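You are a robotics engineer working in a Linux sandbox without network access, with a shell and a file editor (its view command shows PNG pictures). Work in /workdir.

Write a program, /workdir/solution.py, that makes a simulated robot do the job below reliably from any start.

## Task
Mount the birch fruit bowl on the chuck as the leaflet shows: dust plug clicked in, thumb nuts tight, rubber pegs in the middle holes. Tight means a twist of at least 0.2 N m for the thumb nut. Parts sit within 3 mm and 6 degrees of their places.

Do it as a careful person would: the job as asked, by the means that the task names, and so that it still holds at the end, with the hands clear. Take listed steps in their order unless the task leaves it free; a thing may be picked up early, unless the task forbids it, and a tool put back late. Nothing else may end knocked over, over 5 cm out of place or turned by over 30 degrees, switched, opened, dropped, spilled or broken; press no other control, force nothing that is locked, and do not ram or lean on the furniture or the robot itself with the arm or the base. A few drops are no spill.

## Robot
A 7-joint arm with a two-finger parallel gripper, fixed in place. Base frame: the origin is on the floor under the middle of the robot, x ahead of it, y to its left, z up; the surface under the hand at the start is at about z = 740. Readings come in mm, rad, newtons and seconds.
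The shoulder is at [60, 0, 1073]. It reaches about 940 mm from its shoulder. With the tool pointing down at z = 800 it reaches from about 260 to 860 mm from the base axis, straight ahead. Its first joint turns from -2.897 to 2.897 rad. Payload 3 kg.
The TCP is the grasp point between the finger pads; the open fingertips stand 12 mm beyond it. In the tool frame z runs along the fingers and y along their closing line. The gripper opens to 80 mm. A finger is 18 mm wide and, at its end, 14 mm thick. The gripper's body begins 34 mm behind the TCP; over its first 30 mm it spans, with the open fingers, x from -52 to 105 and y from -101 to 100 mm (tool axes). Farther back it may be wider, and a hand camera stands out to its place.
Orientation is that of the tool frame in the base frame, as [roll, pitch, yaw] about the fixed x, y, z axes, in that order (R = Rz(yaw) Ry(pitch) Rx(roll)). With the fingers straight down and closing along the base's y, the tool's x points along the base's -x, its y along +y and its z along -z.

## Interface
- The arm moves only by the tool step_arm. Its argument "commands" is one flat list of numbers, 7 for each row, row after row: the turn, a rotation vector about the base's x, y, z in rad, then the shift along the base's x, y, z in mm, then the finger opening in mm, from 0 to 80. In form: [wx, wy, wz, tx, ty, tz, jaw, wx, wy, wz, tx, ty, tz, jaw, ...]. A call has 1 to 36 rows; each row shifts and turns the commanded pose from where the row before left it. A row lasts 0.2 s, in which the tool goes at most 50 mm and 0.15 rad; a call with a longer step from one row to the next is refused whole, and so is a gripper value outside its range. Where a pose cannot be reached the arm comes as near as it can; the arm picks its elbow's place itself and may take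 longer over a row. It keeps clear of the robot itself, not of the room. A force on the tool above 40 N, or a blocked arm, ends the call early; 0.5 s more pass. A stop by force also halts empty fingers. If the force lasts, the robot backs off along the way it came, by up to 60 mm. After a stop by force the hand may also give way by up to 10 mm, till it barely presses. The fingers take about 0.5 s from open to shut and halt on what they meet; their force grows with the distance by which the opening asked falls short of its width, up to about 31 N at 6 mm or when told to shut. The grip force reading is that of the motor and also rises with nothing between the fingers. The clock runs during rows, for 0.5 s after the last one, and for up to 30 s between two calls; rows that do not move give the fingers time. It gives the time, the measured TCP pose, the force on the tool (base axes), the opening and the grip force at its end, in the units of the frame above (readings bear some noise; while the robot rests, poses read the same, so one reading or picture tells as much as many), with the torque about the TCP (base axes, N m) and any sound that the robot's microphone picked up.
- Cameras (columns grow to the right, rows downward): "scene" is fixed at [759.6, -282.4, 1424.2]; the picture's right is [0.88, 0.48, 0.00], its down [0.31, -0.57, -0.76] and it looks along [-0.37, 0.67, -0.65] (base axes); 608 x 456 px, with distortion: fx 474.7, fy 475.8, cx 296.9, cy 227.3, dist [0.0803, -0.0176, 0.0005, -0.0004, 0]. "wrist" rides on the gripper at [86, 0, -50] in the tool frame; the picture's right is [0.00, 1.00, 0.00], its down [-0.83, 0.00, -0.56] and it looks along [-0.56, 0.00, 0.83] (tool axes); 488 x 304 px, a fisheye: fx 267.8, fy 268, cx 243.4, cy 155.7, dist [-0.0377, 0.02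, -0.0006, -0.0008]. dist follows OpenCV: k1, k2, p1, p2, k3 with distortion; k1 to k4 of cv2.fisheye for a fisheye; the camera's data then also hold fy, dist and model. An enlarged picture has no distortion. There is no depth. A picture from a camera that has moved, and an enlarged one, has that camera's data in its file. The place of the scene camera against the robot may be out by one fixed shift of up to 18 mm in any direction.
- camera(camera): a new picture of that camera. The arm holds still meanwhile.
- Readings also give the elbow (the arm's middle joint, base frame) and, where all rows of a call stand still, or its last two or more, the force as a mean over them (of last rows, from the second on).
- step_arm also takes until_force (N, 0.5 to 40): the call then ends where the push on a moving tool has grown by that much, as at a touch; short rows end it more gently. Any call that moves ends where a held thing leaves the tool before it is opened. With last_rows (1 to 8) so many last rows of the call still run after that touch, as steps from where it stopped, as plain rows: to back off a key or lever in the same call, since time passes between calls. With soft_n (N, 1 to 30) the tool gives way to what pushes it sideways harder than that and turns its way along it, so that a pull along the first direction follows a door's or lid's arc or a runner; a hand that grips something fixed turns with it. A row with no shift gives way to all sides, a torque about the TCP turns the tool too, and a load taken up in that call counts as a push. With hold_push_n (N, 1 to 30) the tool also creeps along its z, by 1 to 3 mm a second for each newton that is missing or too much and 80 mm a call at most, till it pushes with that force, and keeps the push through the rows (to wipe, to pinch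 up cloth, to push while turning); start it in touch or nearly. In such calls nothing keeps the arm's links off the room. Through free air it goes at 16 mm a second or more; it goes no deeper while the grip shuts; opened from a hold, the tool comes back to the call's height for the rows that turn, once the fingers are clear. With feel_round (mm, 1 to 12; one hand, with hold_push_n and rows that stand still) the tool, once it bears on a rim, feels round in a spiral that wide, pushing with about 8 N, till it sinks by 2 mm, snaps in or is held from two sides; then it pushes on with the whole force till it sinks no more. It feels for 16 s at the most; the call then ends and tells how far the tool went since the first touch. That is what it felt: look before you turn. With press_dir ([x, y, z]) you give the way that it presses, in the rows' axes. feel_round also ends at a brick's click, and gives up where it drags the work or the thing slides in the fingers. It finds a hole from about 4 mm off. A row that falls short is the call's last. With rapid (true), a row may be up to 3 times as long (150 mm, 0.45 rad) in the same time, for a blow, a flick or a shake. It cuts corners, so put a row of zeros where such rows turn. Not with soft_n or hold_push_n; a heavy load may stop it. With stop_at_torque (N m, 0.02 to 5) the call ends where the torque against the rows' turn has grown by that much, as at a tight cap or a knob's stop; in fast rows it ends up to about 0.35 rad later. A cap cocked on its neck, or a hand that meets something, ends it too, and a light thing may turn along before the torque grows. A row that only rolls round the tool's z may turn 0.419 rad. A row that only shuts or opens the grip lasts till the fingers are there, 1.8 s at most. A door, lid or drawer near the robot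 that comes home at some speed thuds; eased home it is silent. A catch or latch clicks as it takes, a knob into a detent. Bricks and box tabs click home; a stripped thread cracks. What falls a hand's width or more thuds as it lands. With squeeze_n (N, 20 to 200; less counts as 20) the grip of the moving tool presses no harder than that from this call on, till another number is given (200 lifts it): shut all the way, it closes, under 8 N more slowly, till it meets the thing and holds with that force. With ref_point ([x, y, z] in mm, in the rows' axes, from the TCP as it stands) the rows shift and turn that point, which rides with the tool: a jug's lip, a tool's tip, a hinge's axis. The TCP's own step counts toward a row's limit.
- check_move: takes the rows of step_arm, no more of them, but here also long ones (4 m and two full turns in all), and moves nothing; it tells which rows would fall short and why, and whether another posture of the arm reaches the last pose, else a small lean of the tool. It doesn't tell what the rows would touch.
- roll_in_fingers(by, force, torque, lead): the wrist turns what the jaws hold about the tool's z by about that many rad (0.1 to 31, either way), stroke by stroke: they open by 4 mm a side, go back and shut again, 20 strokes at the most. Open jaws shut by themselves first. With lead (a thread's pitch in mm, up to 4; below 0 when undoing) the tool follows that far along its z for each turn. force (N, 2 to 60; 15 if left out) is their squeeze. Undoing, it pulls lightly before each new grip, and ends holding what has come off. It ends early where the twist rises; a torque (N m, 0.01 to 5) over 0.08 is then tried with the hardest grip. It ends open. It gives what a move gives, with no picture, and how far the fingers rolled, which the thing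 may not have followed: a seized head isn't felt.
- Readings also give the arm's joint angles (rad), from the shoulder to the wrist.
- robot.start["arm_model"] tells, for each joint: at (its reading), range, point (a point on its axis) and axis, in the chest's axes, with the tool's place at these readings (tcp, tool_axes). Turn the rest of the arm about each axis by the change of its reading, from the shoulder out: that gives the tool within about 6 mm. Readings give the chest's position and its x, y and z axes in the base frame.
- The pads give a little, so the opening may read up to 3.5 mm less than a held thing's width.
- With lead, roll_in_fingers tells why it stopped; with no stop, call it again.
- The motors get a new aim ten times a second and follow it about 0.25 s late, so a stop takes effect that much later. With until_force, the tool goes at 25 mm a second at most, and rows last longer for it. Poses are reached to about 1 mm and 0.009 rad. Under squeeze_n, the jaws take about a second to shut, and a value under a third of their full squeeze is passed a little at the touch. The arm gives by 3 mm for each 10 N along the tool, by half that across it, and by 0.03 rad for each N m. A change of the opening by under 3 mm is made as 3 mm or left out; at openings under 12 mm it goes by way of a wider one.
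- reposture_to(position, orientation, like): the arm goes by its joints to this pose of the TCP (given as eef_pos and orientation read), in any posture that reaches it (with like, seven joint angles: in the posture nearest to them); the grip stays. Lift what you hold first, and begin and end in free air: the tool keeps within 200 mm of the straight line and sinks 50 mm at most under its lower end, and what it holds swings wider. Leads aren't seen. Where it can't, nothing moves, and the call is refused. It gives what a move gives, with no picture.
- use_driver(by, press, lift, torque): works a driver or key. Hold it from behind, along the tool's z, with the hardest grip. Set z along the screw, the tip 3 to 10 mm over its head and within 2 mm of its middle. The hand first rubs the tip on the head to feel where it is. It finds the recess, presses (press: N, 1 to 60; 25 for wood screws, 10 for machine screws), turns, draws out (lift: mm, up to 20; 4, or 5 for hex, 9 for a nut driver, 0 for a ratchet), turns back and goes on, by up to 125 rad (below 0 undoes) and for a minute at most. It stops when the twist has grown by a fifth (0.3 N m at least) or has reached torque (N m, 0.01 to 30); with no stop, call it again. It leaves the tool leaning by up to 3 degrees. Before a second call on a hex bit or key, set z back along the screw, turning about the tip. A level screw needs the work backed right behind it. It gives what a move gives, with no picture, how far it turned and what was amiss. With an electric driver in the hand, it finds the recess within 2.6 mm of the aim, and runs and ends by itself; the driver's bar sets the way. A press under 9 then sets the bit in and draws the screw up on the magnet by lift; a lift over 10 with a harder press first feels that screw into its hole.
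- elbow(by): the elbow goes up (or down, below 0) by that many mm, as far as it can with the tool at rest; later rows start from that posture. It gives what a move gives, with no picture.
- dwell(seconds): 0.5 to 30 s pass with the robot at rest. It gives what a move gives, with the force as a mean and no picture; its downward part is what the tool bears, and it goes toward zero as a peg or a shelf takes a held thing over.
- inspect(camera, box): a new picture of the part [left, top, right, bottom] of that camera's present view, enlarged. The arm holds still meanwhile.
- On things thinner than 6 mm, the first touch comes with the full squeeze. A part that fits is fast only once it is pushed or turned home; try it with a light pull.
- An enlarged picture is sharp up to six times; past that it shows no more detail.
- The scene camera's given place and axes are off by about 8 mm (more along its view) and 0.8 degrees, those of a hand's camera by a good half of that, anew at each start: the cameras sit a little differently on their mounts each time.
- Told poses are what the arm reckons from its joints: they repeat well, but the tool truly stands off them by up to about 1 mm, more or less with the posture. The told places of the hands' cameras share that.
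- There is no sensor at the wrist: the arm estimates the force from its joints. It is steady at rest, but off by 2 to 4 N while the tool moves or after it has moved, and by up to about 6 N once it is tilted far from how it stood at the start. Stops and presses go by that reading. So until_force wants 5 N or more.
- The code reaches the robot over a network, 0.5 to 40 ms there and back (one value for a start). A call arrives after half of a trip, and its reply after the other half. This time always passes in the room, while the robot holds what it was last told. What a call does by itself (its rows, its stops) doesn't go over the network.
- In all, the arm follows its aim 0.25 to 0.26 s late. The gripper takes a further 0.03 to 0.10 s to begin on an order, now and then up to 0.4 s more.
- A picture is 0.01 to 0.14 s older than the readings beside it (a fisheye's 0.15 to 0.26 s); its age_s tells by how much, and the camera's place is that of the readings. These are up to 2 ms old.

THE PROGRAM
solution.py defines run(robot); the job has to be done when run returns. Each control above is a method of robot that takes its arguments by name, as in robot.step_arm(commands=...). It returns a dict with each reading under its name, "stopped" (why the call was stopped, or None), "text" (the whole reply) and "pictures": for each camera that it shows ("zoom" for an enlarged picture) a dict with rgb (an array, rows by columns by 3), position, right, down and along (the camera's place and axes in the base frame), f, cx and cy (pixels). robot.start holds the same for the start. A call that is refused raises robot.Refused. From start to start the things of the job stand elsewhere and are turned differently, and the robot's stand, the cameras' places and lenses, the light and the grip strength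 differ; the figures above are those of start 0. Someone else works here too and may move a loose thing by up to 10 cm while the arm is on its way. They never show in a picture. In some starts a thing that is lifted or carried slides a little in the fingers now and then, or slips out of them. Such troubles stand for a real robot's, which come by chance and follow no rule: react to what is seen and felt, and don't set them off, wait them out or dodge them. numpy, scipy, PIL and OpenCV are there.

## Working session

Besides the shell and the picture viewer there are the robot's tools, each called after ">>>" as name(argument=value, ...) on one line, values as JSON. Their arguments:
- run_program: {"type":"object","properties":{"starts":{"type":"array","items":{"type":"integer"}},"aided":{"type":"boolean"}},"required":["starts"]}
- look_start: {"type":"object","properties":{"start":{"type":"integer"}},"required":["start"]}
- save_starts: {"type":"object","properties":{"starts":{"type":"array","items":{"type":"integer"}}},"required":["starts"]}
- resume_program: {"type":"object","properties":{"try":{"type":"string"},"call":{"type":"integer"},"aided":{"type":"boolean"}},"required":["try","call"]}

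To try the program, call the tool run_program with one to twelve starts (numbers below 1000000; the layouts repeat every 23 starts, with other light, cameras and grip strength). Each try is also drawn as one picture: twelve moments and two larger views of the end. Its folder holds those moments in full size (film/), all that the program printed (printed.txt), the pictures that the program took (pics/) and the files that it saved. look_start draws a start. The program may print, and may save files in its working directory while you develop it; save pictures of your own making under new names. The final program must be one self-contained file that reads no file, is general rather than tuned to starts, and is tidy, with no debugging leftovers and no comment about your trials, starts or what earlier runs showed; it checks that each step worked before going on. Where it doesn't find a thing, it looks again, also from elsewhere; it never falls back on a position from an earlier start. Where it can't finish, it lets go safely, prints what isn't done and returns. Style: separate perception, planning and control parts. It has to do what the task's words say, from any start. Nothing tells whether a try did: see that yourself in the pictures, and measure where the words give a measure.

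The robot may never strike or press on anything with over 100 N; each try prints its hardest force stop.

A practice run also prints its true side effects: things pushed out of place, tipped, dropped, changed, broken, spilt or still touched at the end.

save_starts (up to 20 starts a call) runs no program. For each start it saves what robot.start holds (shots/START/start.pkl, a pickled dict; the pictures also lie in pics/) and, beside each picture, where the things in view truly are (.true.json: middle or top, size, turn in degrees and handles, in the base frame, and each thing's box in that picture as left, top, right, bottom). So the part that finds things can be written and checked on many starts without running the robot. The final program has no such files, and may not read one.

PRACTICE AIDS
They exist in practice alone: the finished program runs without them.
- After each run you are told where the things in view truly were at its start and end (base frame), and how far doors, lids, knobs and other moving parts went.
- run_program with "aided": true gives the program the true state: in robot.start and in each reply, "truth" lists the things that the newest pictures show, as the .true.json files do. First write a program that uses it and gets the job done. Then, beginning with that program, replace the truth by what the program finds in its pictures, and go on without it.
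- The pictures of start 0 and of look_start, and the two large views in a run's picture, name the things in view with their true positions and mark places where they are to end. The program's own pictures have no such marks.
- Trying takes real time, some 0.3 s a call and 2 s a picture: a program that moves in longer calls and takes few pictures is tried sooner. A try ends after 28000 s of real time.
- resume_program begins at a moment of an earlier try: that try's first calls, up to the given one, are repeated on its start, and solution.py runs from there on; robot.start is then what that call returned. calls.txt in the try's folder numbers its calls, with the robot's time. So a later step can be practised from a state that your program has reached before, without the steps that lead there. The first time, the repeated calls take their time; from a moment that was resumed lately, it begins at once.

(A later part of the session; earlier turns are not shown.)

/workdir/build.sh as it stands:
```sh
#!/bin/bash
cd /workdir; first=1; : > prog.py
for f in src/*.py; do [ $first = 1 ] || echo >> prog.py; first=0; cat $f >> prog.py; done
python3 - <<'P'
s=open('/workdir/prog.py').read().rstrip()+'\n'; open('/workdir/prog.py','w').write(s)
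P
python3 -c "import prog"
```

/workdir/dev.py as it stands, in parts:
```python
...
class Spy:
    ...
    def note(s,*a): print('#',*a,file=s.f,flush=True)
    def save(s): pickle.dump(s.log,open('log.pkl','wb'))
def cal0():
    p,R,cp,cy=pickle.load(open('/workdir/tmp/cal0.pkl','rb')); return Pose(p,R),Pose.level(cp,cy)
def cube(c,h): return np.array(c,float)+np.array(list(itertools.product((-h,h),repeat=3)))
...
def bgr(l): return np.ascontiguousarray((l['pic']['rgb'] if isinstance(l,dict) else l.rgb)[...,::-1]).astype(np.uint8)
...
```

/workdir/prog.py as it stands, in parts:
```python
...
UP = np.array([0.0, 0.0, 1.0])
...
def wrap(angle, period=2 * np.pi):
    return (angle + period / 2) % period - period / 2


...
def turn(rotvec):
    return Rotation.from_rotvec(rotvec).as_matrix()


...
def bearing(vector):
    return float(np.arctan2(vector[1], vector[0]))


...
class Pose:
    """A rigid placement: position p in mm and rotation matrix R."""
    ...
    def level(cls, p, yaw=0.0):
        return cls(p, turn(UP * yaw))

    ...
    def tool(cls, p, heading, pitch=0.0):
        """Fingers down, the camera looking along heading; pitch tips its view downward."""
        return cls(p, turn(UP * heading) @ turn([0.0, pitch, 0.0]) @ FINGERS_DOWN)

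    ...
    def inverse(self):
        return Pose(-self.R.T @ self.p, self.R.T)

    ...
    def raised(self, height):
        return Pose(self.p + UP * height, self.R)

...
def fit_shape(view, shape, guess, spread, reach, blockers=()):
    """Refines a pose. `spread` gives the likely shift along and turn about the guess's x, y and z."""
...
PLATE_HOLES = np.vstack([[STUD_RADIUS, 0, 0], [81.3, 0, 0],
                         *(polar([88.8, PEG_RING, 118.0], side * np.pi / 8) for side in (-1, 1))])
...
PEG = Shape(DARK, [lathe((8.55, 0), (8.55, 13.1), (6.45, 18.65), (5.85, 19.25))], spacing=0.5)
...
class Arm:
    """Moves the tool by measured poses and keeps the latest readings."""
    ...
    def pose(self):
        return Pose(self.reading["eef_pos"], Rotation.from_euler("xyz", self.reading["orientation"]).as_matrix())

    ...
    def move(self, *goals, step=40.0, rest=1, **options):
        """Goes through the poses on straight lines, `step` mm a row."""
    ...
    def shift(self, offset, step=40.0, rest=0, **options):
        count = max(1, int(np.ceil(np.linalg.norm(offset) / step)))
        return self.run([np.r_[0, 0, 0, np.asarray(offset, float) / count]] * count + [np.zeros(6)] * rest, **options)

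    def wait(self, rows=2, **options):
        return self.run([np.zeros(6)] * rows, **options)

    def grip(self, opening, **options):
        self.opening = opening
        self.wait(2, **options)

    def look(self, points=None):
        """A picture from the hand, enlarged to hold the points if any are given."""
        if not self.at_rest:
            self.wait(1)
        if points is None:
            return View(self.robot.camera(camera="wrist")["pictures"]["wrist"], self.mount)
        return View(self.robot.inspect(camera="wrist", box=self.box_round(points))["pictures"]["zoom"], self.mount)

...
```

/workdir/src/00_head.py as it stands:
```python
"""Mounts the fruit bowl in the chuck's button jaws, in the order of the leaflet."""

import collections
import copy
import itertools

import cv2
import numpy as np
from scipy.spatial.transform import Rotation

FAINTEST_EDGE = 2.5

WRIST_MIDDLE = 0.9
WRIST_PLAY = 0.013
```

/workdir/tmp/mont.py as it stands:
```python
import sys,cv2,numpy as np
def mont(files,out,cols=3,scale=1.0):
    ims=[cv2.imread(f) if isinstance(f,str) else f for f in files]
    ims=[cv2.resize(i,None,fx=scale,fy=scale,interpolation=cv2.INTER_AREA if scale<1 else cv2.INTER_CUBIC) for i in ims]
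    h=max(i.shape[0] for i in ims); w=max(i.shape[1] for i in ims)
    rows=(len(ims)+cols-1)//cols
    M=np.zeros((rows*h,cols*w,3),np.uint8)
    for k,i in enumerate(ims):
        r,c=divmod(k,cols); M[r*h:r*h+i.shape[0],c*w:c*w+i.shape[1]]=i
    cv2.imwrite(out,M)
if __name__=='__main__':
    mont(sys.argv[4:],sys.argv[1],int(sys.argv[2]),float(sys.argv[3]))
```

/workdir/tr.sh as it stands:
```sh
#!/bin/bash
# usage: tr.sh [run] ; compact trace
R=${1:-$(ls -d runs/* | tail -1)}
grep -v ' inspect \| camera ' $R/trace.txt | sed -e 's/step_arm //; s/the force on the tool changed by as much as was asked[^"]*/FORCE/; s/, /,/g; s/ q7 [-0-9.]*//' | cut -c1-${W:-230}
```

View /workdir/tmp/m.png

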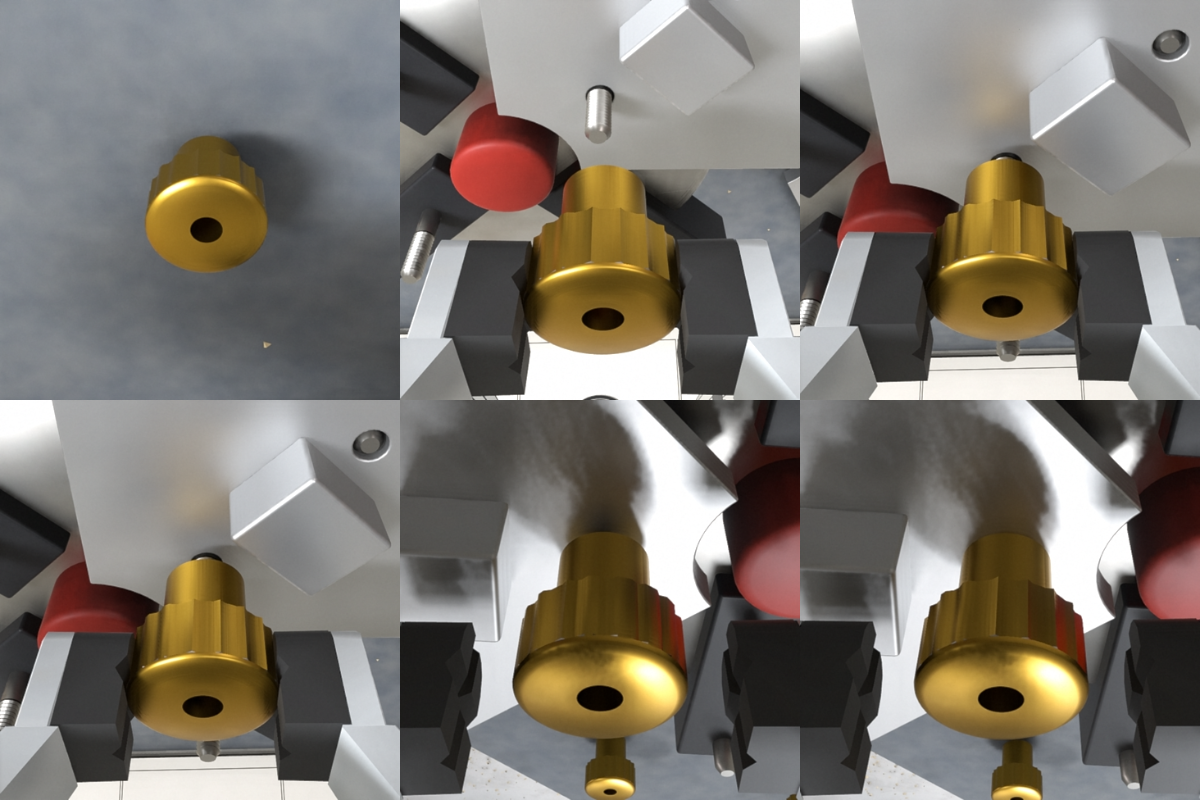

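```bash
cd /workdir && cat > solution.py <<'E'
import sys; sys.path.insert(0,'/workdir')
from dev import *
rad=np.radians
def down(a,g,hs):
    for h in hs: a.move(g.raised(h),step=8,rest=0)
def run(robot):
    s=Spy(robot); a=Arm(s); a.mount,C=cal0(); a.opening=38
    try:
        T=C@Pose.level((0,0,0),np.pi)
        for k in range(2):
            a.reading=s.roll_in_fingers(by=31,force=15,torque=0.35,lead=1.0); print(a.reading['text'].split('chest axes')[1])
            a.look(cube(a.pose([0,0,20]),22))
        a.move(a.pose.raised(100))
        for P,hole in ((Pose((643,127,755)),3),(Pose((676,95,755)),6)):
            s.tag='peg'; h=rad(45); a.opening=32
            a.move(Pose.tool(P([0,0,200]),h),Pose.tool(P([0,0,60]),h))
            v=a.look(cube(P([0,0,8]),22)); f=fit_shape(v,PEG,P,[5,5,0,0,0,0],4); s.note(f.pose.p,f.support); P=f.pose
            a.move(Pose.tool(P([0,0,35]),h),rest=0); a.move(Pose.tool(P([0,0,15]),h),step=10,until_force=8)
            a.look(cube(P([0,0,8]),22))
            a.grip(0); G=a.pose.inverse()@P; s.note('G',G.p); a.look(cube(P([0,0,8]),22))
            a.shift((0,0,6),step=1.5,rest=2);a.shift((0,0,10),step=2,rest=2)
            a.move(a.pose.raised(150)); a.look(cube(a.pose([0,0,10]),22))
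            H=T(PLATE_HOLES[hole]+[0,0,8]); g=Pose.tool(H+[0,0,15],h); a.move(g.raised(60),g.raised(18)); s.tag='held peg'
            v=a.look(cube(a.pose([0,0,20]),25)); f=fit_shape(v,PEG,a.pose@G,[2,2,2,.05,.05,0],2); s.note('inhand',(a.pose.inverse()@f.pose).p,f.pose.lean,f.support)
            down(a,g,(13,10)); a.shift((0,0,-14),step=1.5,until_force=7); a.wait(3); a.look(cube(a.pose([0,0,15]),22))
            a.wait(3,hold_push_n=12,feel_round=3); a.look(cube(a.pose([0,0,15]),22))
            a.wait(6,hold_push_n=22); a.look(cube(a.pose([0,0,15]),22))
            a.grip(32); a.move(a.pose.raised(25)); a.look(cube(H+[0,0,8],22)); a.move(a.pose.raised(80))
    finally: s.save()
E
```

```text
(no output)
```

>>> resume_program(try="011_start0", call=71)

```text
start 0: the program ran to its end; ended at 396 s after 58 calls; force stops 0; side effects: none; picture: runs/012_start0/film.png
truly, at the start (base frame, mm): jaw plate middle [215.0, 478.0, 750.0], turned 142.0 degrees; jaw plate middle [372.0, 646.0, 750.0], turned 118.0 degrees; jaw plate middle [245.0, 802.0, 750.0], turned -105.0 degrees; jaw plate middle [80.0, 637.0, 750.0], turned -83.0 degrees; rubber peg middle [643.0, 127.0, 761.0], turned -45.0 degrees; rubber peg middle [676.0, 95.0, 761.0], turned -45.0 degrees; rubber peg middle [679.0, 163.0, 761.0], turned -45.0 degrees; rubber peg middle [711.0, 130.0, 761.0], turned -45.0 degrees; rubber peg middle [714.0, 198.0, 761.0], turned -45.0 degrees; rubber peg middle [747.0, 165.0, 761.0], turned -45.0 degrees; rubber peg middle [750.0, 233.0, 761.0], turned -45.0 degrees; rubber peg middle [782.0, 201.0, 761.0], turned -45.0 degrees; birch fruit bowl middle [607.0, 319.0, 772.0], turned -24.0 degrees; dust plug middle [306.0, 394.0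, 753.0], turned -93.0 degrees; thumb nut middle [368.0, 302.0, 752.0], turned -28.0 degrees; thumb nut middle [405.0, 209.0, 752.0], turned -158.0 degrees
truly, at the end (base frame, mm): jaw plate middle [215.0, 478.0, 750.0], turned 142.0 degrees; jaw plate middle [372.0, 646.0, 750.0], turned 118.0 degrees; jaw plate middle [245.0, 802.0, 750.0], turned -105.0 degrees; jaw plate middle [353.0, 453.0, 832.0], turned -180.0 degrees; rubber peg middle [643.0, 127.0, 761.0], turned -45.0 degrees; rubber peg middle [676.0, 95.0, 761.0], turned -45.0 degrees; rubber peg middle [679.0, 163.0, 761.0], turned -45.0 degrees; rubber peg middle [711.0, 130.0, 761.0], turned -45.0 degrees; rubber peg middle [714.0, 198.0, 761.0], turned -45.0 degrees; rubber peg middle [747.0, 165.0, 761.0], turned -45.0 degrees; rubber peg middle [750.0, 233.0, 761.0], turned -45.0 degrees; rubber peg middle [782.0, 201.0, 761.0], turned -45.0 degrees; birch fruit bowl middle [607.0, 319.0, 772.0], turned -24.0 degrees; dust plug middle [424.0, 453.0, 820.0], turned -93.0 degrees; thumb nut middle [386.0, 453.0, 842.0], turned -34.0 degrees; thumb nut middle [405.0, 209.0, 752.0], turned -158.0 degrees
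: [[1.0, 0.0, 0.0], [0.0, 1.0, 0.0], [0.0, 0.0, 1.0]]
fingers rolled: 8.221
strokes: 7
: [[1.0, 0.0, 0.0], [0.0, 1.0, 0.0], [0.0, 0.0, 1.0]]
fingers rolled: 13.788
strokes: 7
```

```bash
cd /workdir; W=400 ./tr.sh; python - <<'E'
from dev import *
import glob
L=pickle.load(open(sorted(glob.glob('runs/*'))[-1]+'/log.pkl','rb'))
print([(l['n'],l['tag']) for l in L])
mont([cv2.resize(bgr(l),(300,300)) for l in L[1:]],'tmp/m.png',5)
E
```

```text
2 roll_in_fingers {'by': 31,'force': 15,'torque': 0.35,'lead': 1.0} -> t 262.3 [387.0,452.3,860.3] [-3.138,-0.021,2.847] F [-1.1,0.1,1.8] T [-0.08,-0.19,-0.01] w 39.1 0.1 ['mean force: [-1.6,0.38,1.75]','fingers rolled: 8.221','strokes: 7']
4 roll_in_fingers {'by': 31,'force': 15,'torque': 0.35,'lead': 1.0} -> t 331.6 [385.8,455.5,861.2] [-3.115,0.0,1.621] F [-2.5,-0.3,-0.8] T [-0.01,-0.38,-0.02] w 38.8 0.0 ['mean force: [-2.02,-0.79,-0.52]','fingers rolled: 13.788','strokes: 7']
6 4r d=[0.0,0.0,100.0] j=38  -> t 332.9 [385.5,455.0,961.0] [-3.115,0.0,1.621] F [-2.0,-0.5,0.8] T [0.07,-0.32,-0.12] w 38.8 0.0 
7 34r d=[257.5,-328.0,-146.0] j=32  -> t 334.5 [418.9,413.4,960.3] [-3.123,-0.004,1.109] F [-0.7,-0.1,2.1] T [-0.02,-0.12,-0.03] w 31.5 0.0 ['out of reach,approached as far as the arm can: row 4 (row 4: joint 7 at its end (1 is at the shoulder); short by 4.0 mm and 0.035 rad)']
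# [642.13 123.69 755.  ] 1.0
9 25r d=[223.2,-289.7,-170.3] j=32  -> t 335.2 [420.9,410.3,959.5] [-3.121,-0.004,1.1] F [-1.3,1.3,1.7] T [-0.06,-0.29,-0.01] w 31.5 0.0 ['out of reach,approached as far as the arm can: row 1 (row 1: joint 2,7 at its end (1 is at the shoulder); short by 13.0 mm and 0.122 rad)']
10 36r d=[194.3,-251.7,-166.4] j=32 {'until_force': 8} -> t 335.9 [421.8,407.9,959.4] [-3.12,-0.004,1.091] F [-2.5,1.0,1.6] T [-0.05,-0.33,-0.02] w 31.5 0.0 ['out of reach,approached as far as the arm can: row 1 (row 1: joint 2,7 at its end (1 is at the shoulder); short by 8.0 mm and 0.087 rad)']
12 2r d=[0.0,0.0,0.0] j=0  -> t 337.0 [421.8,407.9,959.4] [-3.12,-0.004,1.091] F [-2.4,1.1,1.4] T [-0.05,-0.33,-0.02] w 0.0 24.6 ['mean force: [-2.36,1.06,1.48]']
# G [-151.23  330.97  196.7 ]
14 6r d=[0.0,0.0,6.0] j=0  -> t 338.7 [421.9,408.3,965.1] [-3.12,-0.004,1.091] F [-1.5,0.6,0.1] T [-0.01,-0.32,-0.15] w 0.0 23.8 ['mean force: [-1.52,0.54,0.17]']
15 7r d=[0.0,0.0,10.0] j=0  -> t 340.6 [422.0,408.2,974.8] [-3.12,-0.004,1.091] F [-1.7,-0.3,0.2] T [-0.04,-0.27,-0.17] w 0.0 24.2 ['mean force: [-1.65,-0.25,0.21]']
16 5r d=[0.0,0.0,150.0] j=0  -> t 342.1 [421.3,407.7,1125.3] [-3.12,-0.004,1.091] F [-0.9,0.7,-0.5] T [-0.12,-0.2,-0.06] w 0.0 24.3 
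18 28r d=[-93.6,85.3,-262.3] j=0  -> t 342.9 [421.1,408.6,1123.8] [-3.121,-0.002,1.073] F [-1.5,0.6,-0.3] T [-0.02,-0.26,-0.01] w 0.0 24.5 ['out of reach,approached as far as the arm can: row 1 (row 1: joint 7 at its end (1 is at the shoulder); short by 9.0 mm and 0.122 rad)']
# inhand [-151.23  330.97  196.7 ] 0.0022360658904129966 0.0
20 36r d=[-90.9,82.2,-258.6] j=0  -> t 343.6 [421.4,408.4,1123.8] [-3.121,-0.004,1.073] F [-1.0,2.1,-0.1] T [-0.19,-0.16,-0.11] w 0.0 24.5 ['out of reach,approached as far as the arm can: row 1 (row 1: joint 2,7 at its end (1 is at the shoulder); short by 7.0 mm and 0.087 rad)']
21 36r d=[-88.8,80.2,-254.7] j=0  -> t 344.3 [419.0,409.0,1122.0] [-3.128,0.002,1.073] F [-1.3,2.4,0.9] T [-0.19,-0.27,-0.02] w 0.0 24.0 ['out of reach,approached as far as the arm can: row 1 (row 1: joint 2,7 at its end (1 is at the shoulder); short by 7.0 mm and 0.087 rad)']
22 10r d=[0.0,0.0,-14.0] j=0 {'until_force': 7} -> t 346.8 [419.6,409.1,1108.8] [-3.128,0.002,1.073] F [-1.6,1.2,1.4] T [-0.19,-0.34,0.08] w 0.0 24.0 
23 3r d=[0.0,0.0,0.0] j=0  -> t 347.9 [419.5,409.0,1108.9] [-3.128,0.002,1.073] F [-1.5,1.1,1.4] T [-0.17,-0.33,0.07] w 0.0 24.3 ['mean force: [-1.55,1.06,1.42]']
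25 3r d=[0.0,0.0,0.0] j=0 {'hold_push_n': 12,'feel_round': 3} -> t 360.4 [418.4,408.7,1089.3] [-3.128,0.002,1.073] F [-2.8,0.1,1.3] T [-0.09,-0.34,0.07] w 0.0 23.7 ['mean force: [-2.68,0.16,1.27]','out of reach,approached as far as the arm can: row 3 (row 3: joint 2,7 at its end (1 is at the shoulder); short by 0.0 mm and 0.0 rad)']
27 6r d=[0.0,0.0,0.0] j=0 {'hold_push_n': 22} -> t 362.1 [417.0,409.2,1063.8] [-3.135,0.007,1.082] F [-1.9,0.5,0.8] T [-0.06,-0.38,0.1] w 0.0 23.8 ['mean force: [-1.76,0.51,1.17]','out of reach,approached as far as the arm can: row 6 (row 6: joint 2,7 at its end (1 is at the shoulder); short by 0.0 mm and 0.0 rad)']
29 2r d=[0.0,0.0,0.0] j=32  -> t 363.4 [417.0,409.2,1063.8] [-3.135,0.007,1.082] F [-2.3,0.3,0.5] T [-0.04,-0.37,0.05] w 31.9 0.1 ['mean force: [-2.13,0.31,0.58]']
30 2r d=[0.0,0.0,25.0] j=32  -> t 364.3 [418.4,408.6,1087.9] [-3.128,0.001,1.073] F [-1.8,0.0,0.9] T [0.02,-0.24,-0.18] w 31.9 0.0 
32 3r d=[0.0,0.0,80.0] j=32  -> t 365.2 [417.9,407.8,1157.8] [-3.121,0.001,1.064] F [-1.9,-0.8,1.3] T [0.19,-0.29,-0.16] w 31.9 0.1 ['out of reach,approached as far as the arm can: row 2 (row 2: joint 2,7 at its end (1 is at the shoulder); short by 10.0 mm and 0.0 rad)']
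33 30r d=[258.1,-312.8,-342.8] j=32  -> t 365.9 [418.7,405.7,1157.5] [-3.119,0.002,1.065] F [-1.6,-1.0,1.6] T [0.06,-0.29,0.0] w 31.9 0.0 ['out of reach,approached as far as the arm can: row 1 (row 1: joint 2,7 at its end (1 is at the shoulder); short by 16.0 mm and 0.14 rad)']
# [677.31  89.24 755.  ] 1.0
35 25r d=[258.6,-316.5,-367.5] j=32  -> t 366.6 [419.8,403.9,1156.7] [-3.119,0.002,1.056] F [-1.3,-1.0,1.5] T [0.02,-0.16,0.02] w 31.9 0.0 ['out of reach,approached as far as the arm can: row 1 (row 1: joint 2,7 at its end (1 is at the shoulder); short by 20.0 mm and 0.14 rad)']
36 36r d=[162.6,-198.7,-244.2] j=32 {'until_force': 8} -> t 367.3 [419.7,404.0,1156.7] [-3.119,0.002,1.056] F [-1.3,-0.9,1.5] T [0.02,-0.16,0.02] w 31.9 0.1 ['out of reach,approached as far as the arm can: row 1 (row 1: joint 2,7 at its end (1 is at the shoulder); short by 10.0 mm and 0.052 rad)']
38 2r d=[0.0,0.0,0.0] j=0  -> t 368.5 [419.7,404.0,1156.7] [-3.119,0.002,1.056] F [-1.3,-0.9,1.5] T [0.01,-0.16,0.02] w 0.0 24.5 ['mean force: [-1.27,-0.97,1.49]']
# G [-146.33  388.19  393.32]
40 6r d=[0.0,0.0,6.0] j=0  -> t 370.2 [419.7,404.1,1162.2] [-3.119,0.002,1.056] F [-1.6,0.3,0.6] T [-0.06,-0.22,-0.09] w 0.0 23.9 ['mean force: [-1.58,0.21,0.64]']
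41 7r d=[0.0,0.0,10.0] j=0  -> t 372.1 [419.0,403.6,1171.5] [-3.119,0.002,1.056] F [-1.5,1.0,0.3] T [-0.1,-0.29,-0.08] w 0.0 24.5 ['mean force: [-1.42,1.02,0.33]']
42 5r d=[0.0,0.0,150.0] j=0  -> t 372.8 [417.3,403.8,1200.3] [-3.122,0.003,1.075] F [-0.7,-0.2,-0.4] T [-0.06,-0.17,-0.05] w 0.0 24.4 ['out of reach,approached as far as the arm can: row 1 (row 1: joint 2,7 at its end (1 is at the shoulder); short by 9.0 mm and 0.017 rad)']
44 28r d=[-90.3,9.7,-337.3] j=0  -> t 373.5 [417.6,403.2,1199.6] [-3.119,0.004,1.065] F [-0.8,-0.6,-0.2] T [0.15,-0.24,-0.07] w 0.0 24.0 ['out of reach,approached as far as the arm can: row 1 (row 1: joint 7 at its end (1 is at the shoulder); short by 11.0 mm and 0.122 rad)']
# inhand [-146.33  388.19  393.32] 0.002000000000184115 0.0
46 36r d=[-72.5,8.3,-273.3] j=0  -> t 374.2 [417.7,403.1,1199.6] [-3.119,0.004,1.065] F [-0.6,-0.8,-0.4] T [0.16,-0.23,-0.09] w 0.0 23.5 ['out of reach,approached as far as the arm can: row 1 (row 1: joint 7 at its end (1 is at the shoulder); short by 8.0 mm and 0.07 rad)']
47 36r d=[-72.5,8.3,-275.7] j=0  -> t 374.9 [417.7,403.1,1199.5] [-3.119,0.004,1.065] F [-0.5,-0.8,-0.3] T [0.15,-0.21,-0.08] w 0.0 24.0 ['out of reach,approached as far as the arm can: row 1 (row 1: joint 7 at its end (1 is at the shoulder); short by 8.0 mm and 0.07 rad)']
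48 10r d=[0.0,0.0,-14.0] j=0 {'until_force': 7} -> t 377.4 [416.9,403.0,1186.0] [-3.119,0.004,1.065] F [-0.8,-0.3,1.1] T [0.09,-0.17,0.03] w 0.0 24.2 
49 3r d=[0.0,0.0,0.0] j=0  -> t 378.5 [416.9,403.1,1186.0] [-3.121,0.004,1.065] F [-0.6,-0.2,0.9] T [0.07,-0.15,0.03] w 0.0 24.4 ['mean force: [-0.64,-0.18,0.93]']
51 3r d=[0.0,0.0,0.0] j=0 {'hold_push_n': 12,'feel_round': 3} -> t 391.0 [415.3,403.6,1106.1] [-3.121,0.004,1.065] F [-1.7,-0.8,1.5] T [0.06,-0.36,0.08] w 0.0 24.3 ['mean force: [-1.64,-0.45,1.36]']
53 6r d=[0.0,0.0,0.0] j=0 {'hold_push_n': 22} -> t 392.8 [414.6,404.2,1079.4] [-3.121,0.004,1.065] F [-2.5,-1.4,1.7] T [0.16,-0.34,0.01] w 0.0 24.0 ['mean force: [-1.85,-0.85,1.37]']
55 2r d=[0.0,0.0,0.0] j=32  -> t 393.9 [414.7,404.2,1079.4] [-3.119,0.003,1.065] F [-2.4,-1.9,1.7] T [0.18,-0.3,-0.03] w 31.9 0.0 ['mean force: [-2.27,-1.87,1.64]']
56 2r d=[0.0,0.0,25.0] j=32  -> t 394.8 [414.4,403.2,1104.1] [-3.121,0.003,1.064] F [-0.9,-0.7,-0.2] T [0.15,-0.16,-0.05] w 31.9 0.0 
58 3r d=[0.0,0.0,80.0] j=32  -> t 395.9 [415.1,404.0,1184.0] [-3.122,0.008,1.065] F [-1.9,0.2,0.8] T [-0.01,-0.29,-0.08] w 31.9 0.2 
[(1, ''), (3, ''), (5, ''), (8, 'peg'), (11, 'peg'), (13, 'peg'), (17, 'peg'), (19, 'held peg'), (24, 'held peg'), (26, 'held peg'), (28, 'held peg'), (31, 'held peg'), (34, 'peg'), (37, 'peg'), (39, 'peg'), (43, 'peg'), (45, 'held peg'), (50, 'held peg'), (52, 'held peg'), (54, 'held peg'), (57, 'held peg')]
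```

View /workdir/tmp/m.png

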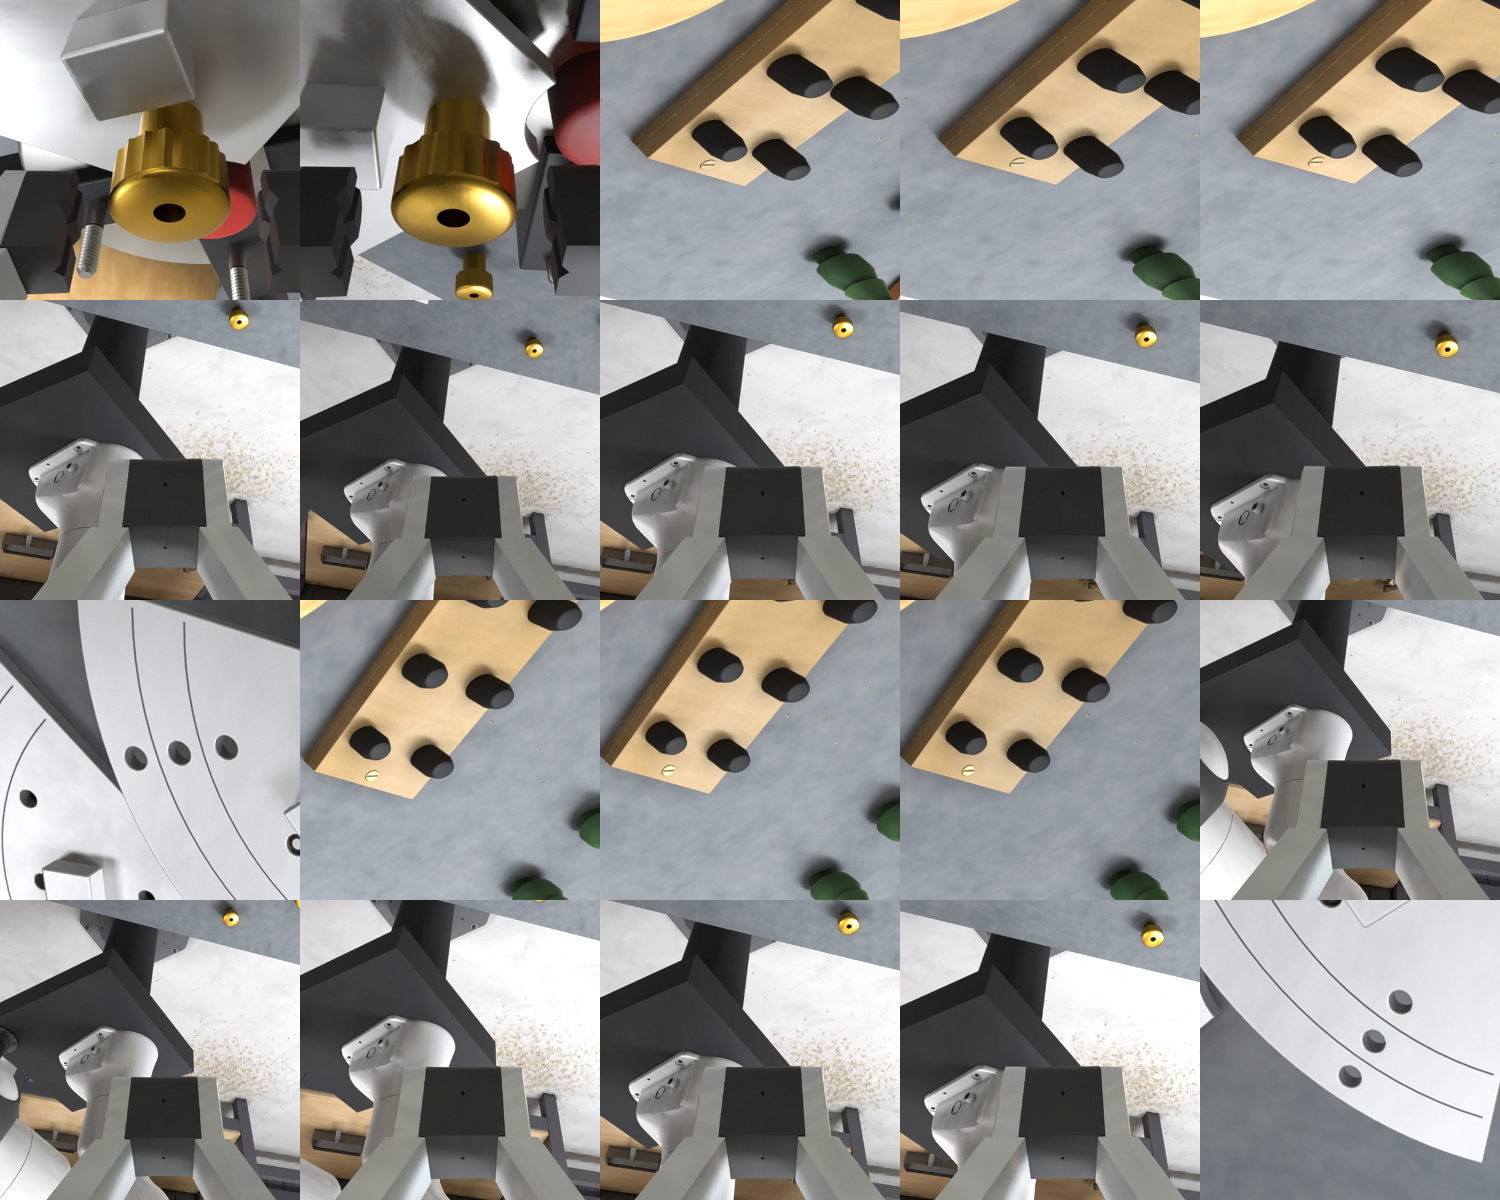

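```bash
cd /workdir
python - <<'E'
from dev import *
s=pickle.load(open('shots/0/start.pkl','rb'))
m=s['arm_model']
for k,v in m.items():
    if k=='joints':
        for j in v: print(j)
    else: print(k,v)
print([k for k in s])
for k in range(12):
    s=pickle.load(open(f'shots/{k}/start.pkl','rb')); print(k,s['chest position'],s['eef_pos'],s['joint angles'],s['arm_model']['joints'][1]['point'], s.get("joints allow a turn about the tool's z of"))
E
grep -h 'q7' runs/012_start0/trace.txt | sed 's/.*-> //' | cut -c1-60,100-150 | head -8; grep -h "q7" runs/005_start0/trace.txt | sed 's/.*-> t [0-9.]* //; s/ F .* q7/ q7/' | cut -c1-90 | head -30
```

```text
at [0.66514, -0.22358, 0.02042, 2.27259, 0.00524, 1.0931, 0.6826]
range [[-2.86234, 2.86234], [-1.72788, 1.72788], [-2.86234, 2.86234], [0.10472, 3.03687], [-2.86234, 2.86234], [-0.57596, 3.12414], [-3.64774, 2.07694]]
point [[60.0, 0.0, 0.0], [60.0, 0.0, 0.0], [4.9, -43.2, 308.1], [67.1, 7.7, 326.4], [360.8, 247.1, 222.9], [360.8, 247.1, 222.9], [429.0, 302.6, 115.9]]
axis [[0.0, 0.0, 1.0], [-0.6172, 0.7868, 0.0], [-0.1744, -0.1368, 0.9751], [-0.6328, 0.7743, -0.0045], [0.6887, 0.5602, -0.4603], [-0.6309, 0.7758, 0.0001], [-0.0005, -0.0002, -1.0]]
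slides [False, False, False, False, False, False, False]
tcp [429.0, 302.6, 15.9]
tool_axes [[-1.0, -0.0001, 0.0005], [-0.0001, 1.0, -0.0002], [-0.0005, -0.0002, -1.0]]
['stopped', 'text', 't', 'eef_pos', 'orientation', 'contact_force', 'wrist_torque', 'width', 'grip_force', 'joint angles', 'elbow', 'chest position', 'chest axes', 'pictures', 'arm_model']
t 262.3 [387.0, 452.3, 860.3] [-3.138, -0.021, 2.847] F [-1.39.1 0.1 q7 1.178 ['mean force: [-1.6, 0.38, 1.75]'
t 331.6 [385.8, 455.5, 861.2] [-3.115, 0.0, 1.621] F [-2.5, 8.8 0.0 q7 2.068 ['mean force: [-2.02, -0.79, -0.52
t 332.9 [385.5, 455.0, 961.0] [-3.115, 0.0, 1.621] F [-2.0, 8 0.0 q7 2.072 
t 334.5 [418.9, 413.4, 960.3] [-3.123, -0.004, 1.109] F [-0. 31.5 0.0 q7 2.072 ['out of reach, approached as fa
t 335.2 [420.9, 410.3, 959.5] [-3.121, -0.004, 1.1] F [-1.3,.5 0.0 q7 2.07 ['out of reach, approached as far as
t 335.9 [421.8, 407.9, 959.4] [-3.12, -0.004, 1.091] F [-2.51.5 0.0 q7 2.073 ['out of reach, approached as far 
t 337.0 [421.8, 407.9, 959.4] [-3.12, -0.004, 1.091] F [-2.4.0 24.6 q7 2.073 ['mean force: [-2.36, 1.06, 1.48]'
t 338.7 [421.9, 408.3, 965.1] [-3.12, -0.004, 1.091] F [-1.5.0 23.8 q7 2.073 ['mean force: [-1.52, 0.54, 0.17]'Traceback (most recent call last):
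  File "<stdin>", line 10, in <module>
KeyError: 'joints'
grep: runs/005_start0/trace.txt: No such file or directory
```

```bash
cd /workdir && python - <<'E'
from dev import *
for k in range(12):
    s=pickle.load(open(f'shots/{k}/start.pkl','rb')); print(k,s['chest position'],s['eef_pos'],s['joint angles'],s['arm_model']['point'][0],np.round(s['chest axes'],3).ravel())
for r in ('005','009','011','012'):
    L=pickle.load(open(f'runs/{r}_start0/log.pkl','rb'))
    print(r)
    for l in L[:22 if r!='012' else 4]:
        st=l['st']; P=Pose(st['eef_pos'],Rotation.from_euler('xyz',st['orientation']).as_matrix())
        print(l['n'],P.p.round(),round(P.heading-bearing(P.p),2),np.array(st['joint angles']))
E
```

```text
0 [0.1, -0.1, 1073.0] [428.9, 302.6, 1089.1] [0.665, -0.223, 0.021, 2.272, 0.005, 1.093, 0.682] [60.0, 0.0, 0.0] [1. 0. 0. 0. 1. 0. 0. 0. 1.]
1 [-0.1, -0.1, 1073.0] [394.0, -70.6, 1032.3] [-0.195, -0.611, -0.014, 2.758, -0.009, 0.995, -0.201] [60.0, 0.0, 0.0] [1. 0. 0. 0. 1. 0. 0. 0. 1.]
2 [0.1, 0.0, 1073.1] [228.4, 384.7, 1079.4] [1.157, -0.393, 0.002, 2.459, 0.0, 1.075, 1.157] [60.0, 0.0, 0.0] [1. 0. 0. 0. 1. 0. 0. 0. 1.]
3 [0.3, 0.1, 1073.0] [479.6, 213.2, 1032.1] [0.471, -0.182, 0.0, 2.382, 0.0, 0.941, 0.471] [60.0, 0.0, 0.0] [1. 0. 0. 0. 1. 0. 0. 0. 1.]
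4 [0.0, 0.1, 1073.0] [188.1, -365.3, 1085.4] [-1.211, -0.508, -0.021, 2.538, -0.01, 1.112, -1.223] [60.0, 0.0, 0.0] [1. 0. 0. 0. 1. 0. 0. 0. 1.]
5 [0.1, -0.2, 1072.9] [215.4, 427.1, 1101.3] [1.22, -0.304, 0.003, 2.32, 0.0, 1.124, 1.222] [60.0, 0.0, 0.0] [1. 0. 0. 0. 1. 0. 0. 0. 1.]
6 [-0.2, -0.1, 1073.1] [243.9, -331.4, 1061.7] [-1.011, -0.513, -0.051, 2.606, -0.03, 1.049, -1.04] [60.0, 0.0, 0.0] [1. 0. 0. 0. 1. 0. 0. 0. 1.]
7 [0.1, -0.1, 1073.1] [419.2, 244.5, 1090.7] [0.579, -0.358, 0.017, 2.398, 0.007, 1.1, 0.593] [60.0, 0.0, 0.0] [1. 0. 0. 0. 1. 0. 0. 0. 1.]
8 [0.1, -0.1, 1072.9] [406.4, 59.5, 1057.1] [0.145, -0.604, 0.023, 2.686, 0.016, 1.061, 0.159] [60.0, 0.0, 0.0] [1. 0. 0. 0. 1. 0. 0. 0. 1.]
9 [0.2, 0.0, 1073.0] [432.3, 79.9, 1070.6] [0.195, -0.515, 0.014, 2.583, 0.009, 1.073, 0.204] [60.0, 0.0, 0.0] [1. 0. 0. 0. 1. 0. 0. 0. 1.]
10 [-0.1, -0.1, 1073.1] [557.7, -41.3, 1090.2] [-0.047, -0.157, -0.035, 2.199, -0.005, 1.101, -0.079] [60.0, 0.0, 0.0] [1. 0. 0. 0. 1. 0. 0. 0. 1.]
11 [0.3, -0.0, 1073.1] [305.8, 468.6, 1131.0] [1.061, -0.093, 0.028, 2.021, 0.002, 1.213, 1.087] [60.0, 0.0, 0.0] [1. 0. 0. 0. 1. 0. 0. 0. 1.]
005Traceback (most recent call last):
  File "<stdin>", line 8, in <module>
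KeyError: 'st'
```

```bash
cd /workdir && python - <<'E'
from dev import *
for r in ('007','008','009','011','012'):
    L=pickle.load(open(f'runs/{r}_start0/log.pkl','rb'))
    print(r)
    for l in L[:22 if r!='012' else 4]:
        if 'st' not in l: break
        st=l['st']; P=Pose(st['eef_pos'],Rotation.from_euler('xyz',st['orientation']).as_matrix())
        print(l['n'],P.p.round(),round(P.heading-bearing(P.p),2),np.array(st['joint angles']))
E
```

```text
007
2 [305. 394. 825.] -0.13 [ 0.82  0.26  0.17  2.51 -0.11  0.38  0.3 ]
7 [306. 394. 896.] -0.13 [ 0.79  0.06  0.22  2.52 -0.03  0.57  0.25]
8 [306. 394. 896.] -0.13 [ 0.79  0.06  0.22  2.52 -0.03  0.57  0.25]
10 [424. 453. 882.] -0.03 [ 0.77  0.37  0.12  2.1  -0.08  0.67  0.16]
22 [424. 453. 834.] -0.03 [ 0.78  0.47  0.11  2.1  -0.09  0.58  0.17]
25 [423. 452. 907.] -0.04 [ 0.76  0.32  0.14  2.1  -0.07  0.72  0.15]
27 [219. 473. 851.] 1.33 [ 0.79  0.28  0.43  2.4  -0.24  0.5  -1.06]
33 [218. 474. 912.] 1.32 [ 0.75  0.12  0.49  2.4  -0.1   0.64 -1.14]
34 [218. 474. 912.] 1.32 [ 0.75  0.12  0.49  2.4  -0.1   0.64 -1.14]
36 [424. 517. 889.] 0.68 [ 0.73  0.49  0.24  1.89 -0.17  0.78 -0.5 ]
37 [424. 517. 889.] 0.68 [ 0.73  0.49  0.24  1.89 -0.17  0.78 -0.5 ]
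42 [425. 517. 836.] 0.68 [ 0.77  0.59  0.19  1.89 -0.18  0.68 -0.49]
45 [425. 517. 936.] 0.68 [ 0.74  0.41  0.24  1.88 -0.13  0.87 -0.52]
008
2 [306. 394. 825.] -0.13 [ 0.83  0.26  0.17  2.51 -0.12  0.38  0.32]
7 [305. 394. 896.] -0.13 [ 0.79  0.06  0.22  2.52 -0.03  0.57  0.26]
32 [ 80. 643. 851.] 0.24 [ 1.19  0.61  0.38  1.84 -0.32  0.74  0.06]
38 [ 78. 644. 911.] 0.23 [ 1.16  0.52  0.42  1.83 -0.28  0.86  0.04]
39 [ 78. 644. 911.] 0.23 [ 1.16  0.52  0.42  1.83 -0.28  0.86  0.04]
41 [359. 452. 888.] -0.91 [ 0.91  0.26  0.08  2.25 -0.05  0.64  1.03]
49 [359. 452. 963.] -0.91 [ 0.9   0.12  0.1   2.21 -0.04  0.81  1.02]
51 [255. 781. 924.] -0.05 [ 1.24  1.22  0.28  0.51 -0.27  1.43  0.17]
57 [251. 782. 931.] -0.03 [ 1.32  1.23  0.04  0.46 -0.04  1.45  0.11]
58 [251. 782. 931.] -0.03 [ 1.32  1.23  0.04  0.46 -0.04  1.45  0.11]
60 [ 439.  366. 1008.] 0.79 [ 0.83  0.02 -0.07  2.21  0.04  0.93 -0.76]
68 [ 439.  364. 1054.] 0.8 [ 0.81 -0.04 -0.05  2.15  0.04  1.04 -0.75]
009
011
1 [360. 452. 844.] -0.89 [ 0.89  0.37  0.09  2.24 -0.04  0.55  1.01]
5 [367. 302. 826.] 0.1 [ 0.73  0.18  0.04  2.62 -0.01  0.33  0.  ]
11 [384. 453. 887.] -0.08 [ 0.86  0.3   0.09  2.2  -0.04  0.64  0.19]
16 [386. 452. 863.] -0.08 [ 0.86  0.35  0.08  2.2  -0.05  0.59  0.19]
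18 [386. 452. 863.] -0.08 [ 0.86  0.35  0.09  2.2  -0.05  0.59  0.19]
20 [386. 453. 862.] -2.35 [ 1.69  0.48 -0.73  2.17  0.53  0.68  2.06]
22 [386. 454. 859.] -2.36 [ 1.68  0.49 -0.73  2.16  0.55  0.68  2.06]
012
1 [386. 454. 859.] -2.36 [ 1.68  0.49 -0.73  2.16  0.55  0.68  2.06]
3 [387. 452. 860.] -1.16 [ 1.02  0.36 -0.07  2.19  0.08  0.61  1.18]
5 [386. 456. 861.] -2.39 [ 1.72  0.51 -0.78  2.15  0.58  0.72  2.07]
8 [419. 413. 960.] -2.81 [ 2.12  1.6  -1.8   2.08  1.5   1.8   2.07]
```

```bash
cd /workdir && sed -n 64,68p runs/011_start0/calls.txt; cat > src/50_plan.py <<'E'
# ============================================================================
# Planning
# ============================================================================

def wrist_angle(pose):
    """The tool's heading against its bearing from the shoulder, on the branch that the wrist can reach."""
    return wrap(pose.heading - bearing(pose.p - SHOULDER) - WRIST_MIDDLE) + WRIST_MIDDLE


def between(start, goal, step):
    """Poses along the straight line to the goal; the wrist turns the way round that its range allows."""
    swing = wrist_angle(goal) - wrist_angle(start) + wrap(bearing(goal.p - SHOULDER) - bearing(start.p - SHOULDER))
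    tip = Rotation.from_matrix(turn(-UP * swing) @ goal.R @ start.R.T).as_rotvec()
    count = int(max(1, np.ceil(np.linalg.norm(goal.p - start.p) / step),
                    np.ceil((abs(swing) + np.linalg.norm(tip)) / 0.14)))
    return [Pose(start.p + (goal.p - start.p) * t, turn(UP * swing * t) @ turn(tip * t) @ start.R)
            for t in np.arange(1, count + 1) / count]
E
sed -i 's/^WRIST_MIDDLE = 0.9/SHOULDER = np.array([60.0, 0.0, 1073.0])\nWRIST_MIDDLE = 0.785/' src/00_head.py; ./build.sh
cat > solution.py <<'E'
import sys; sys.path.insert(0,'/workdir')
from dev import *
rad=np.radians
def down(a,g,hs):
    for h in hs: a.move(g.raised(h),step=8,rest=0)
def rows(a,n,ang,dz,jaw): 
    ax=a.pose.R[:,2]
    return [*(ax*ang/n),0,0,dz/n,jaw]*n
def run(robot):
    s=Spy(robot); a=Arm(s); a.mount,C=cal0(); a.opening=0
    try:
        T=C@Pose.level((0,0,0),np.pi)
        def call(c,**k): a.reading=s.step_arm(commands=[float(x) for x in c],**k); return a.reading
        def truth():
            r=s.camera(camera='wrist'); s.note([(t.get('middle'),t.get('turned',t.get('turn'))) for t in r.get('truth',[]) if 'nut' in str(t)][:1])
        print(s.camera(camera='wrist').get('truth'))
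        call(rows(a,1,0,0,33)+rows(a,8,-3.2,0,33))
        for k in range(11):
            call(rows(a,1,0,0,0)+rows(a,1,0,0,0))
            r=call(rows(a,12,4.6,-0.73,0),stop_at_torque=0.3)
            if r['stopped']: break
            call(rows(a,1,0,0,33)+rows(a,12,-4.6,0,33))
            if k in(0,3,7): truth()
        truth(); a.wait(3)
        for k in range(8):
            call(rows(a,2,0.08,0,0)+rows(a,2,0,0,0))
            if k%2: truth()
        a.look(cube(a.pose([0,0,20]),22))
        a.grip(33); truth(); a.asked=a.pose
        a.move(a.pose.raised(100))
        for P,hole in ((Pose((643,127,755)),3),(Pose((676,95,755)),6)):
            s.tag='peg'; h=rad(45); a.opening=32
            a.move(Pose.tool(P([0,0,200]),h),Pose.tool(P([0,0,60]),h))
            v=a.look(cube(P([0,0,8]),22)); f=fit_shape(v,PEG,P,[5,5,0,0,0,0],4); s.note(f.pose.p,f.support); P=f.pose
            a.move(Pose.tool(P([0,0,35]),h),rest=0); a.move(Pose.tool(P([0,0,15]),h),step=10,until_force=8)
            a.look(cube(P([0,0,8]),22))
            a.grip(0); G=a.pose.inverse()@P; s.note('G',G.p); a.look(cube(P([0,0,8]),22))
            a.shift((0,0,6),step=1.5,rest=2);a.shift((0,0,10),step=2,rest=2)
            a.move(a.pose.raised(150)); a.look(cube(a.pose([0,0,10]),22))
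            H=T(PLATE_HOLES[hole]+[0,0,8]); g=Pose.tool(H+[0,0,15],h); a.move(g.raised(60),g.raised(18)); s.tag='held peg'
            v=a.look(cube(a.pose([0,0,20]),25)); f=fit_shape(v,PEG,a.pose@G,[2,2,2,.05,.05,0],2); s.note('inhand',(a.pose.inverse()@f.pose).p,f.pose.lean,f.support)
            down(a,g,(13,10)); a.shift((0,0,-14),step=1.5,until_force=7); a.wait(3); a.look(cube(a.pose([0,0,15]),22))
            a.wait(3,hold_push_n=12,feel_round=3); a.look(cube(a.pose([0,0,15]),22))
            a.wait(6,hold_push_n=22); a.look(cube(a.pose([0,0,15]),22))
            a.grip(32); a.move(a.pose.raised(25)); a.look(cube(H+[0,0,8],22)); a.move(a.pose.raised(80))
    finally: s.save()
E
python -c "
import json;print(json.load(open('/workdir/shots/0/pics/000_scene.true.json')))" | cut -c1-600
```

```text
64 73.1 s step_arm
65 73.1 s inspect
66 77.8 s step_arm
67 77.8 s inspect
68 141.0 s roll_in_fingers
{'time_s': 0.0, 'things': [{'name': 'jaw plate', 'centre': [215.0, 478.0, 750.0], 'size': [110.0, 177.0, 21.0], 'yaw': 142.0, 'tilt': 0, 'foot_top_z': [740.0, 761.0], 'box': [216, 188, 285, 219]}, {'name': 'jaw plate', 'centre': [372.0, 646.0, 750.0], 'size': [110.0, 177.0, 21.0], 'yaw': 118.0, 'tilt': 0, 'foot_top_z': [740.0, 761.0], 'box': [307, 173, 377, 200]}, {'name': 'jaw plate', 'centre': [245.0, 802.0, 750.0], 'size': [110.0, 177.0, 21.0], 'yaw': -105.0, 'tilt': 0, 'foot_top_z': [740.0, 761.0], 'box': [297, 136, 344, 161]}, {'name': 'jaw plate', 'centre': [80.0, 637.0, 750.0], 'size': 
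```

```bash
cd /workdir && sed -i "s/\[(t.get('middle'),t.get('turned',t.get('turn'))) for t in r.get('truth',\[\]) if 'nut' in str(t)\]\[:1\]/[(t['centre'],t['yaw']) for t in r.get('truth',[]) if 'nut' in t['name'] and t['centre'][2]>800]/; /print(s.camera/d" solution.py; grep -n "def truth" -A1 solution.py
```

```text
14:        def truth():
15-            r=s.camera(camera='wrist'); s.note([(t['centre'],t['yaw']) for t in r.get('truth',[]) if 'nut' in t['name'] and t['centre'][2]>800])
```

>>> resume_program(try="011_start0", call=67, aided=true)

```text
start 0: the program ran to its end; ended at 217 s after 101 calls; force stops 0; side effects: none; picture: runs/013_start0/film.png
truly, at the start (base frame, mm): jaw plate middle [215.0, 478.0, 750.0], turned 142.0 degrees; jaw plate middle [372.0, 646.0, 750.0], turned 118.0 degrees; jaw plate middle [245.0, 802.0, 750.0], turned -105.0 degrees; jaw plate middle [80.0, 637.0, 750.0], turned -83.0 degrees; rubber peg middle [643.0, 127.0, 761.0], turned -45.0 degrees; rubber peg middle [676.0, 95.0, 761.0], turned -45.0 degrees; rubber peg middle [679.0, 163.0, 761.0], turned -45.0 degrees; rubber peg middle [711.0, 130.0, 761.0], turned -45.0 degrees; rubber peg middle [714.0, 198.0, 761.0], turned -45.0 degrees; rubber peg middle [747.0, 165.0, 761.0], turned -45.0 degrees; rubber peg middle [750.0, 233.0, 761.0], turned -45.0 degrees; rubber peg middle [782.0, 201.0, 761.0], turned -45.0 degrees; birch fruit bowl middle [607.0, 319.0, 772.0], turned -24.0 degrees; dust plug middle [306.0, 394.0, 753.0], turned -93.0 degrees; thumb nut middle [368.0, 302.0, 752.0], turned -28.0 degrees; thumb nut middle [405.0, 209.0, 752.0], turned -158.0 degrees
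truly, at the end (base frame, mm): jaw plate middle [215.0, 478.0, 750.0], turned 142.0 degrees; jaw plate middle [372.0, 646.0, 750.0], turned 118.0 degrees; jaw plate middle [245.0, 802.0, 750.0], turned -105.0 degrees; jaw plate middle [354.0, 452.0, 832.0], turned 180.0 degrees; rubber peg middle [329.0, 492.0, 836.0], turned -44.0 degrees; rubber peg middle [328.0, 413.0, 836.0], turned -44.0 degrees; rubber peg middle [679.0, 163.0, 761.0], turned -45.0 degrees; rubber peg middle [711.0, 130.0, 761.0], turned -45.0 degrees; rubber peg middle [714.0, 198.0, 761.0], turned -45.0 degrees; rubber peg middle [747.0, 165.0, 761.0], turned -45.0 degrees; rubber peg middle [750.0, 233.0, 761.0], turned -45.0 degrees; rubber peg middle [782.0, 201.0, 761.0], turned -45.0 degrees; birch fruit bowl middle [607.0, 319.0, 772.0], turned -24.0 degrees; dust plug middle [424.0, 453.0, 820.0], turned -93.0 degrees; thumb nut middle [386.0, 453.0, 842.0], turned -42.0 degrees; thumb nut middle [405.0, 209.0, 752.0], turned -158.0 degrees
```

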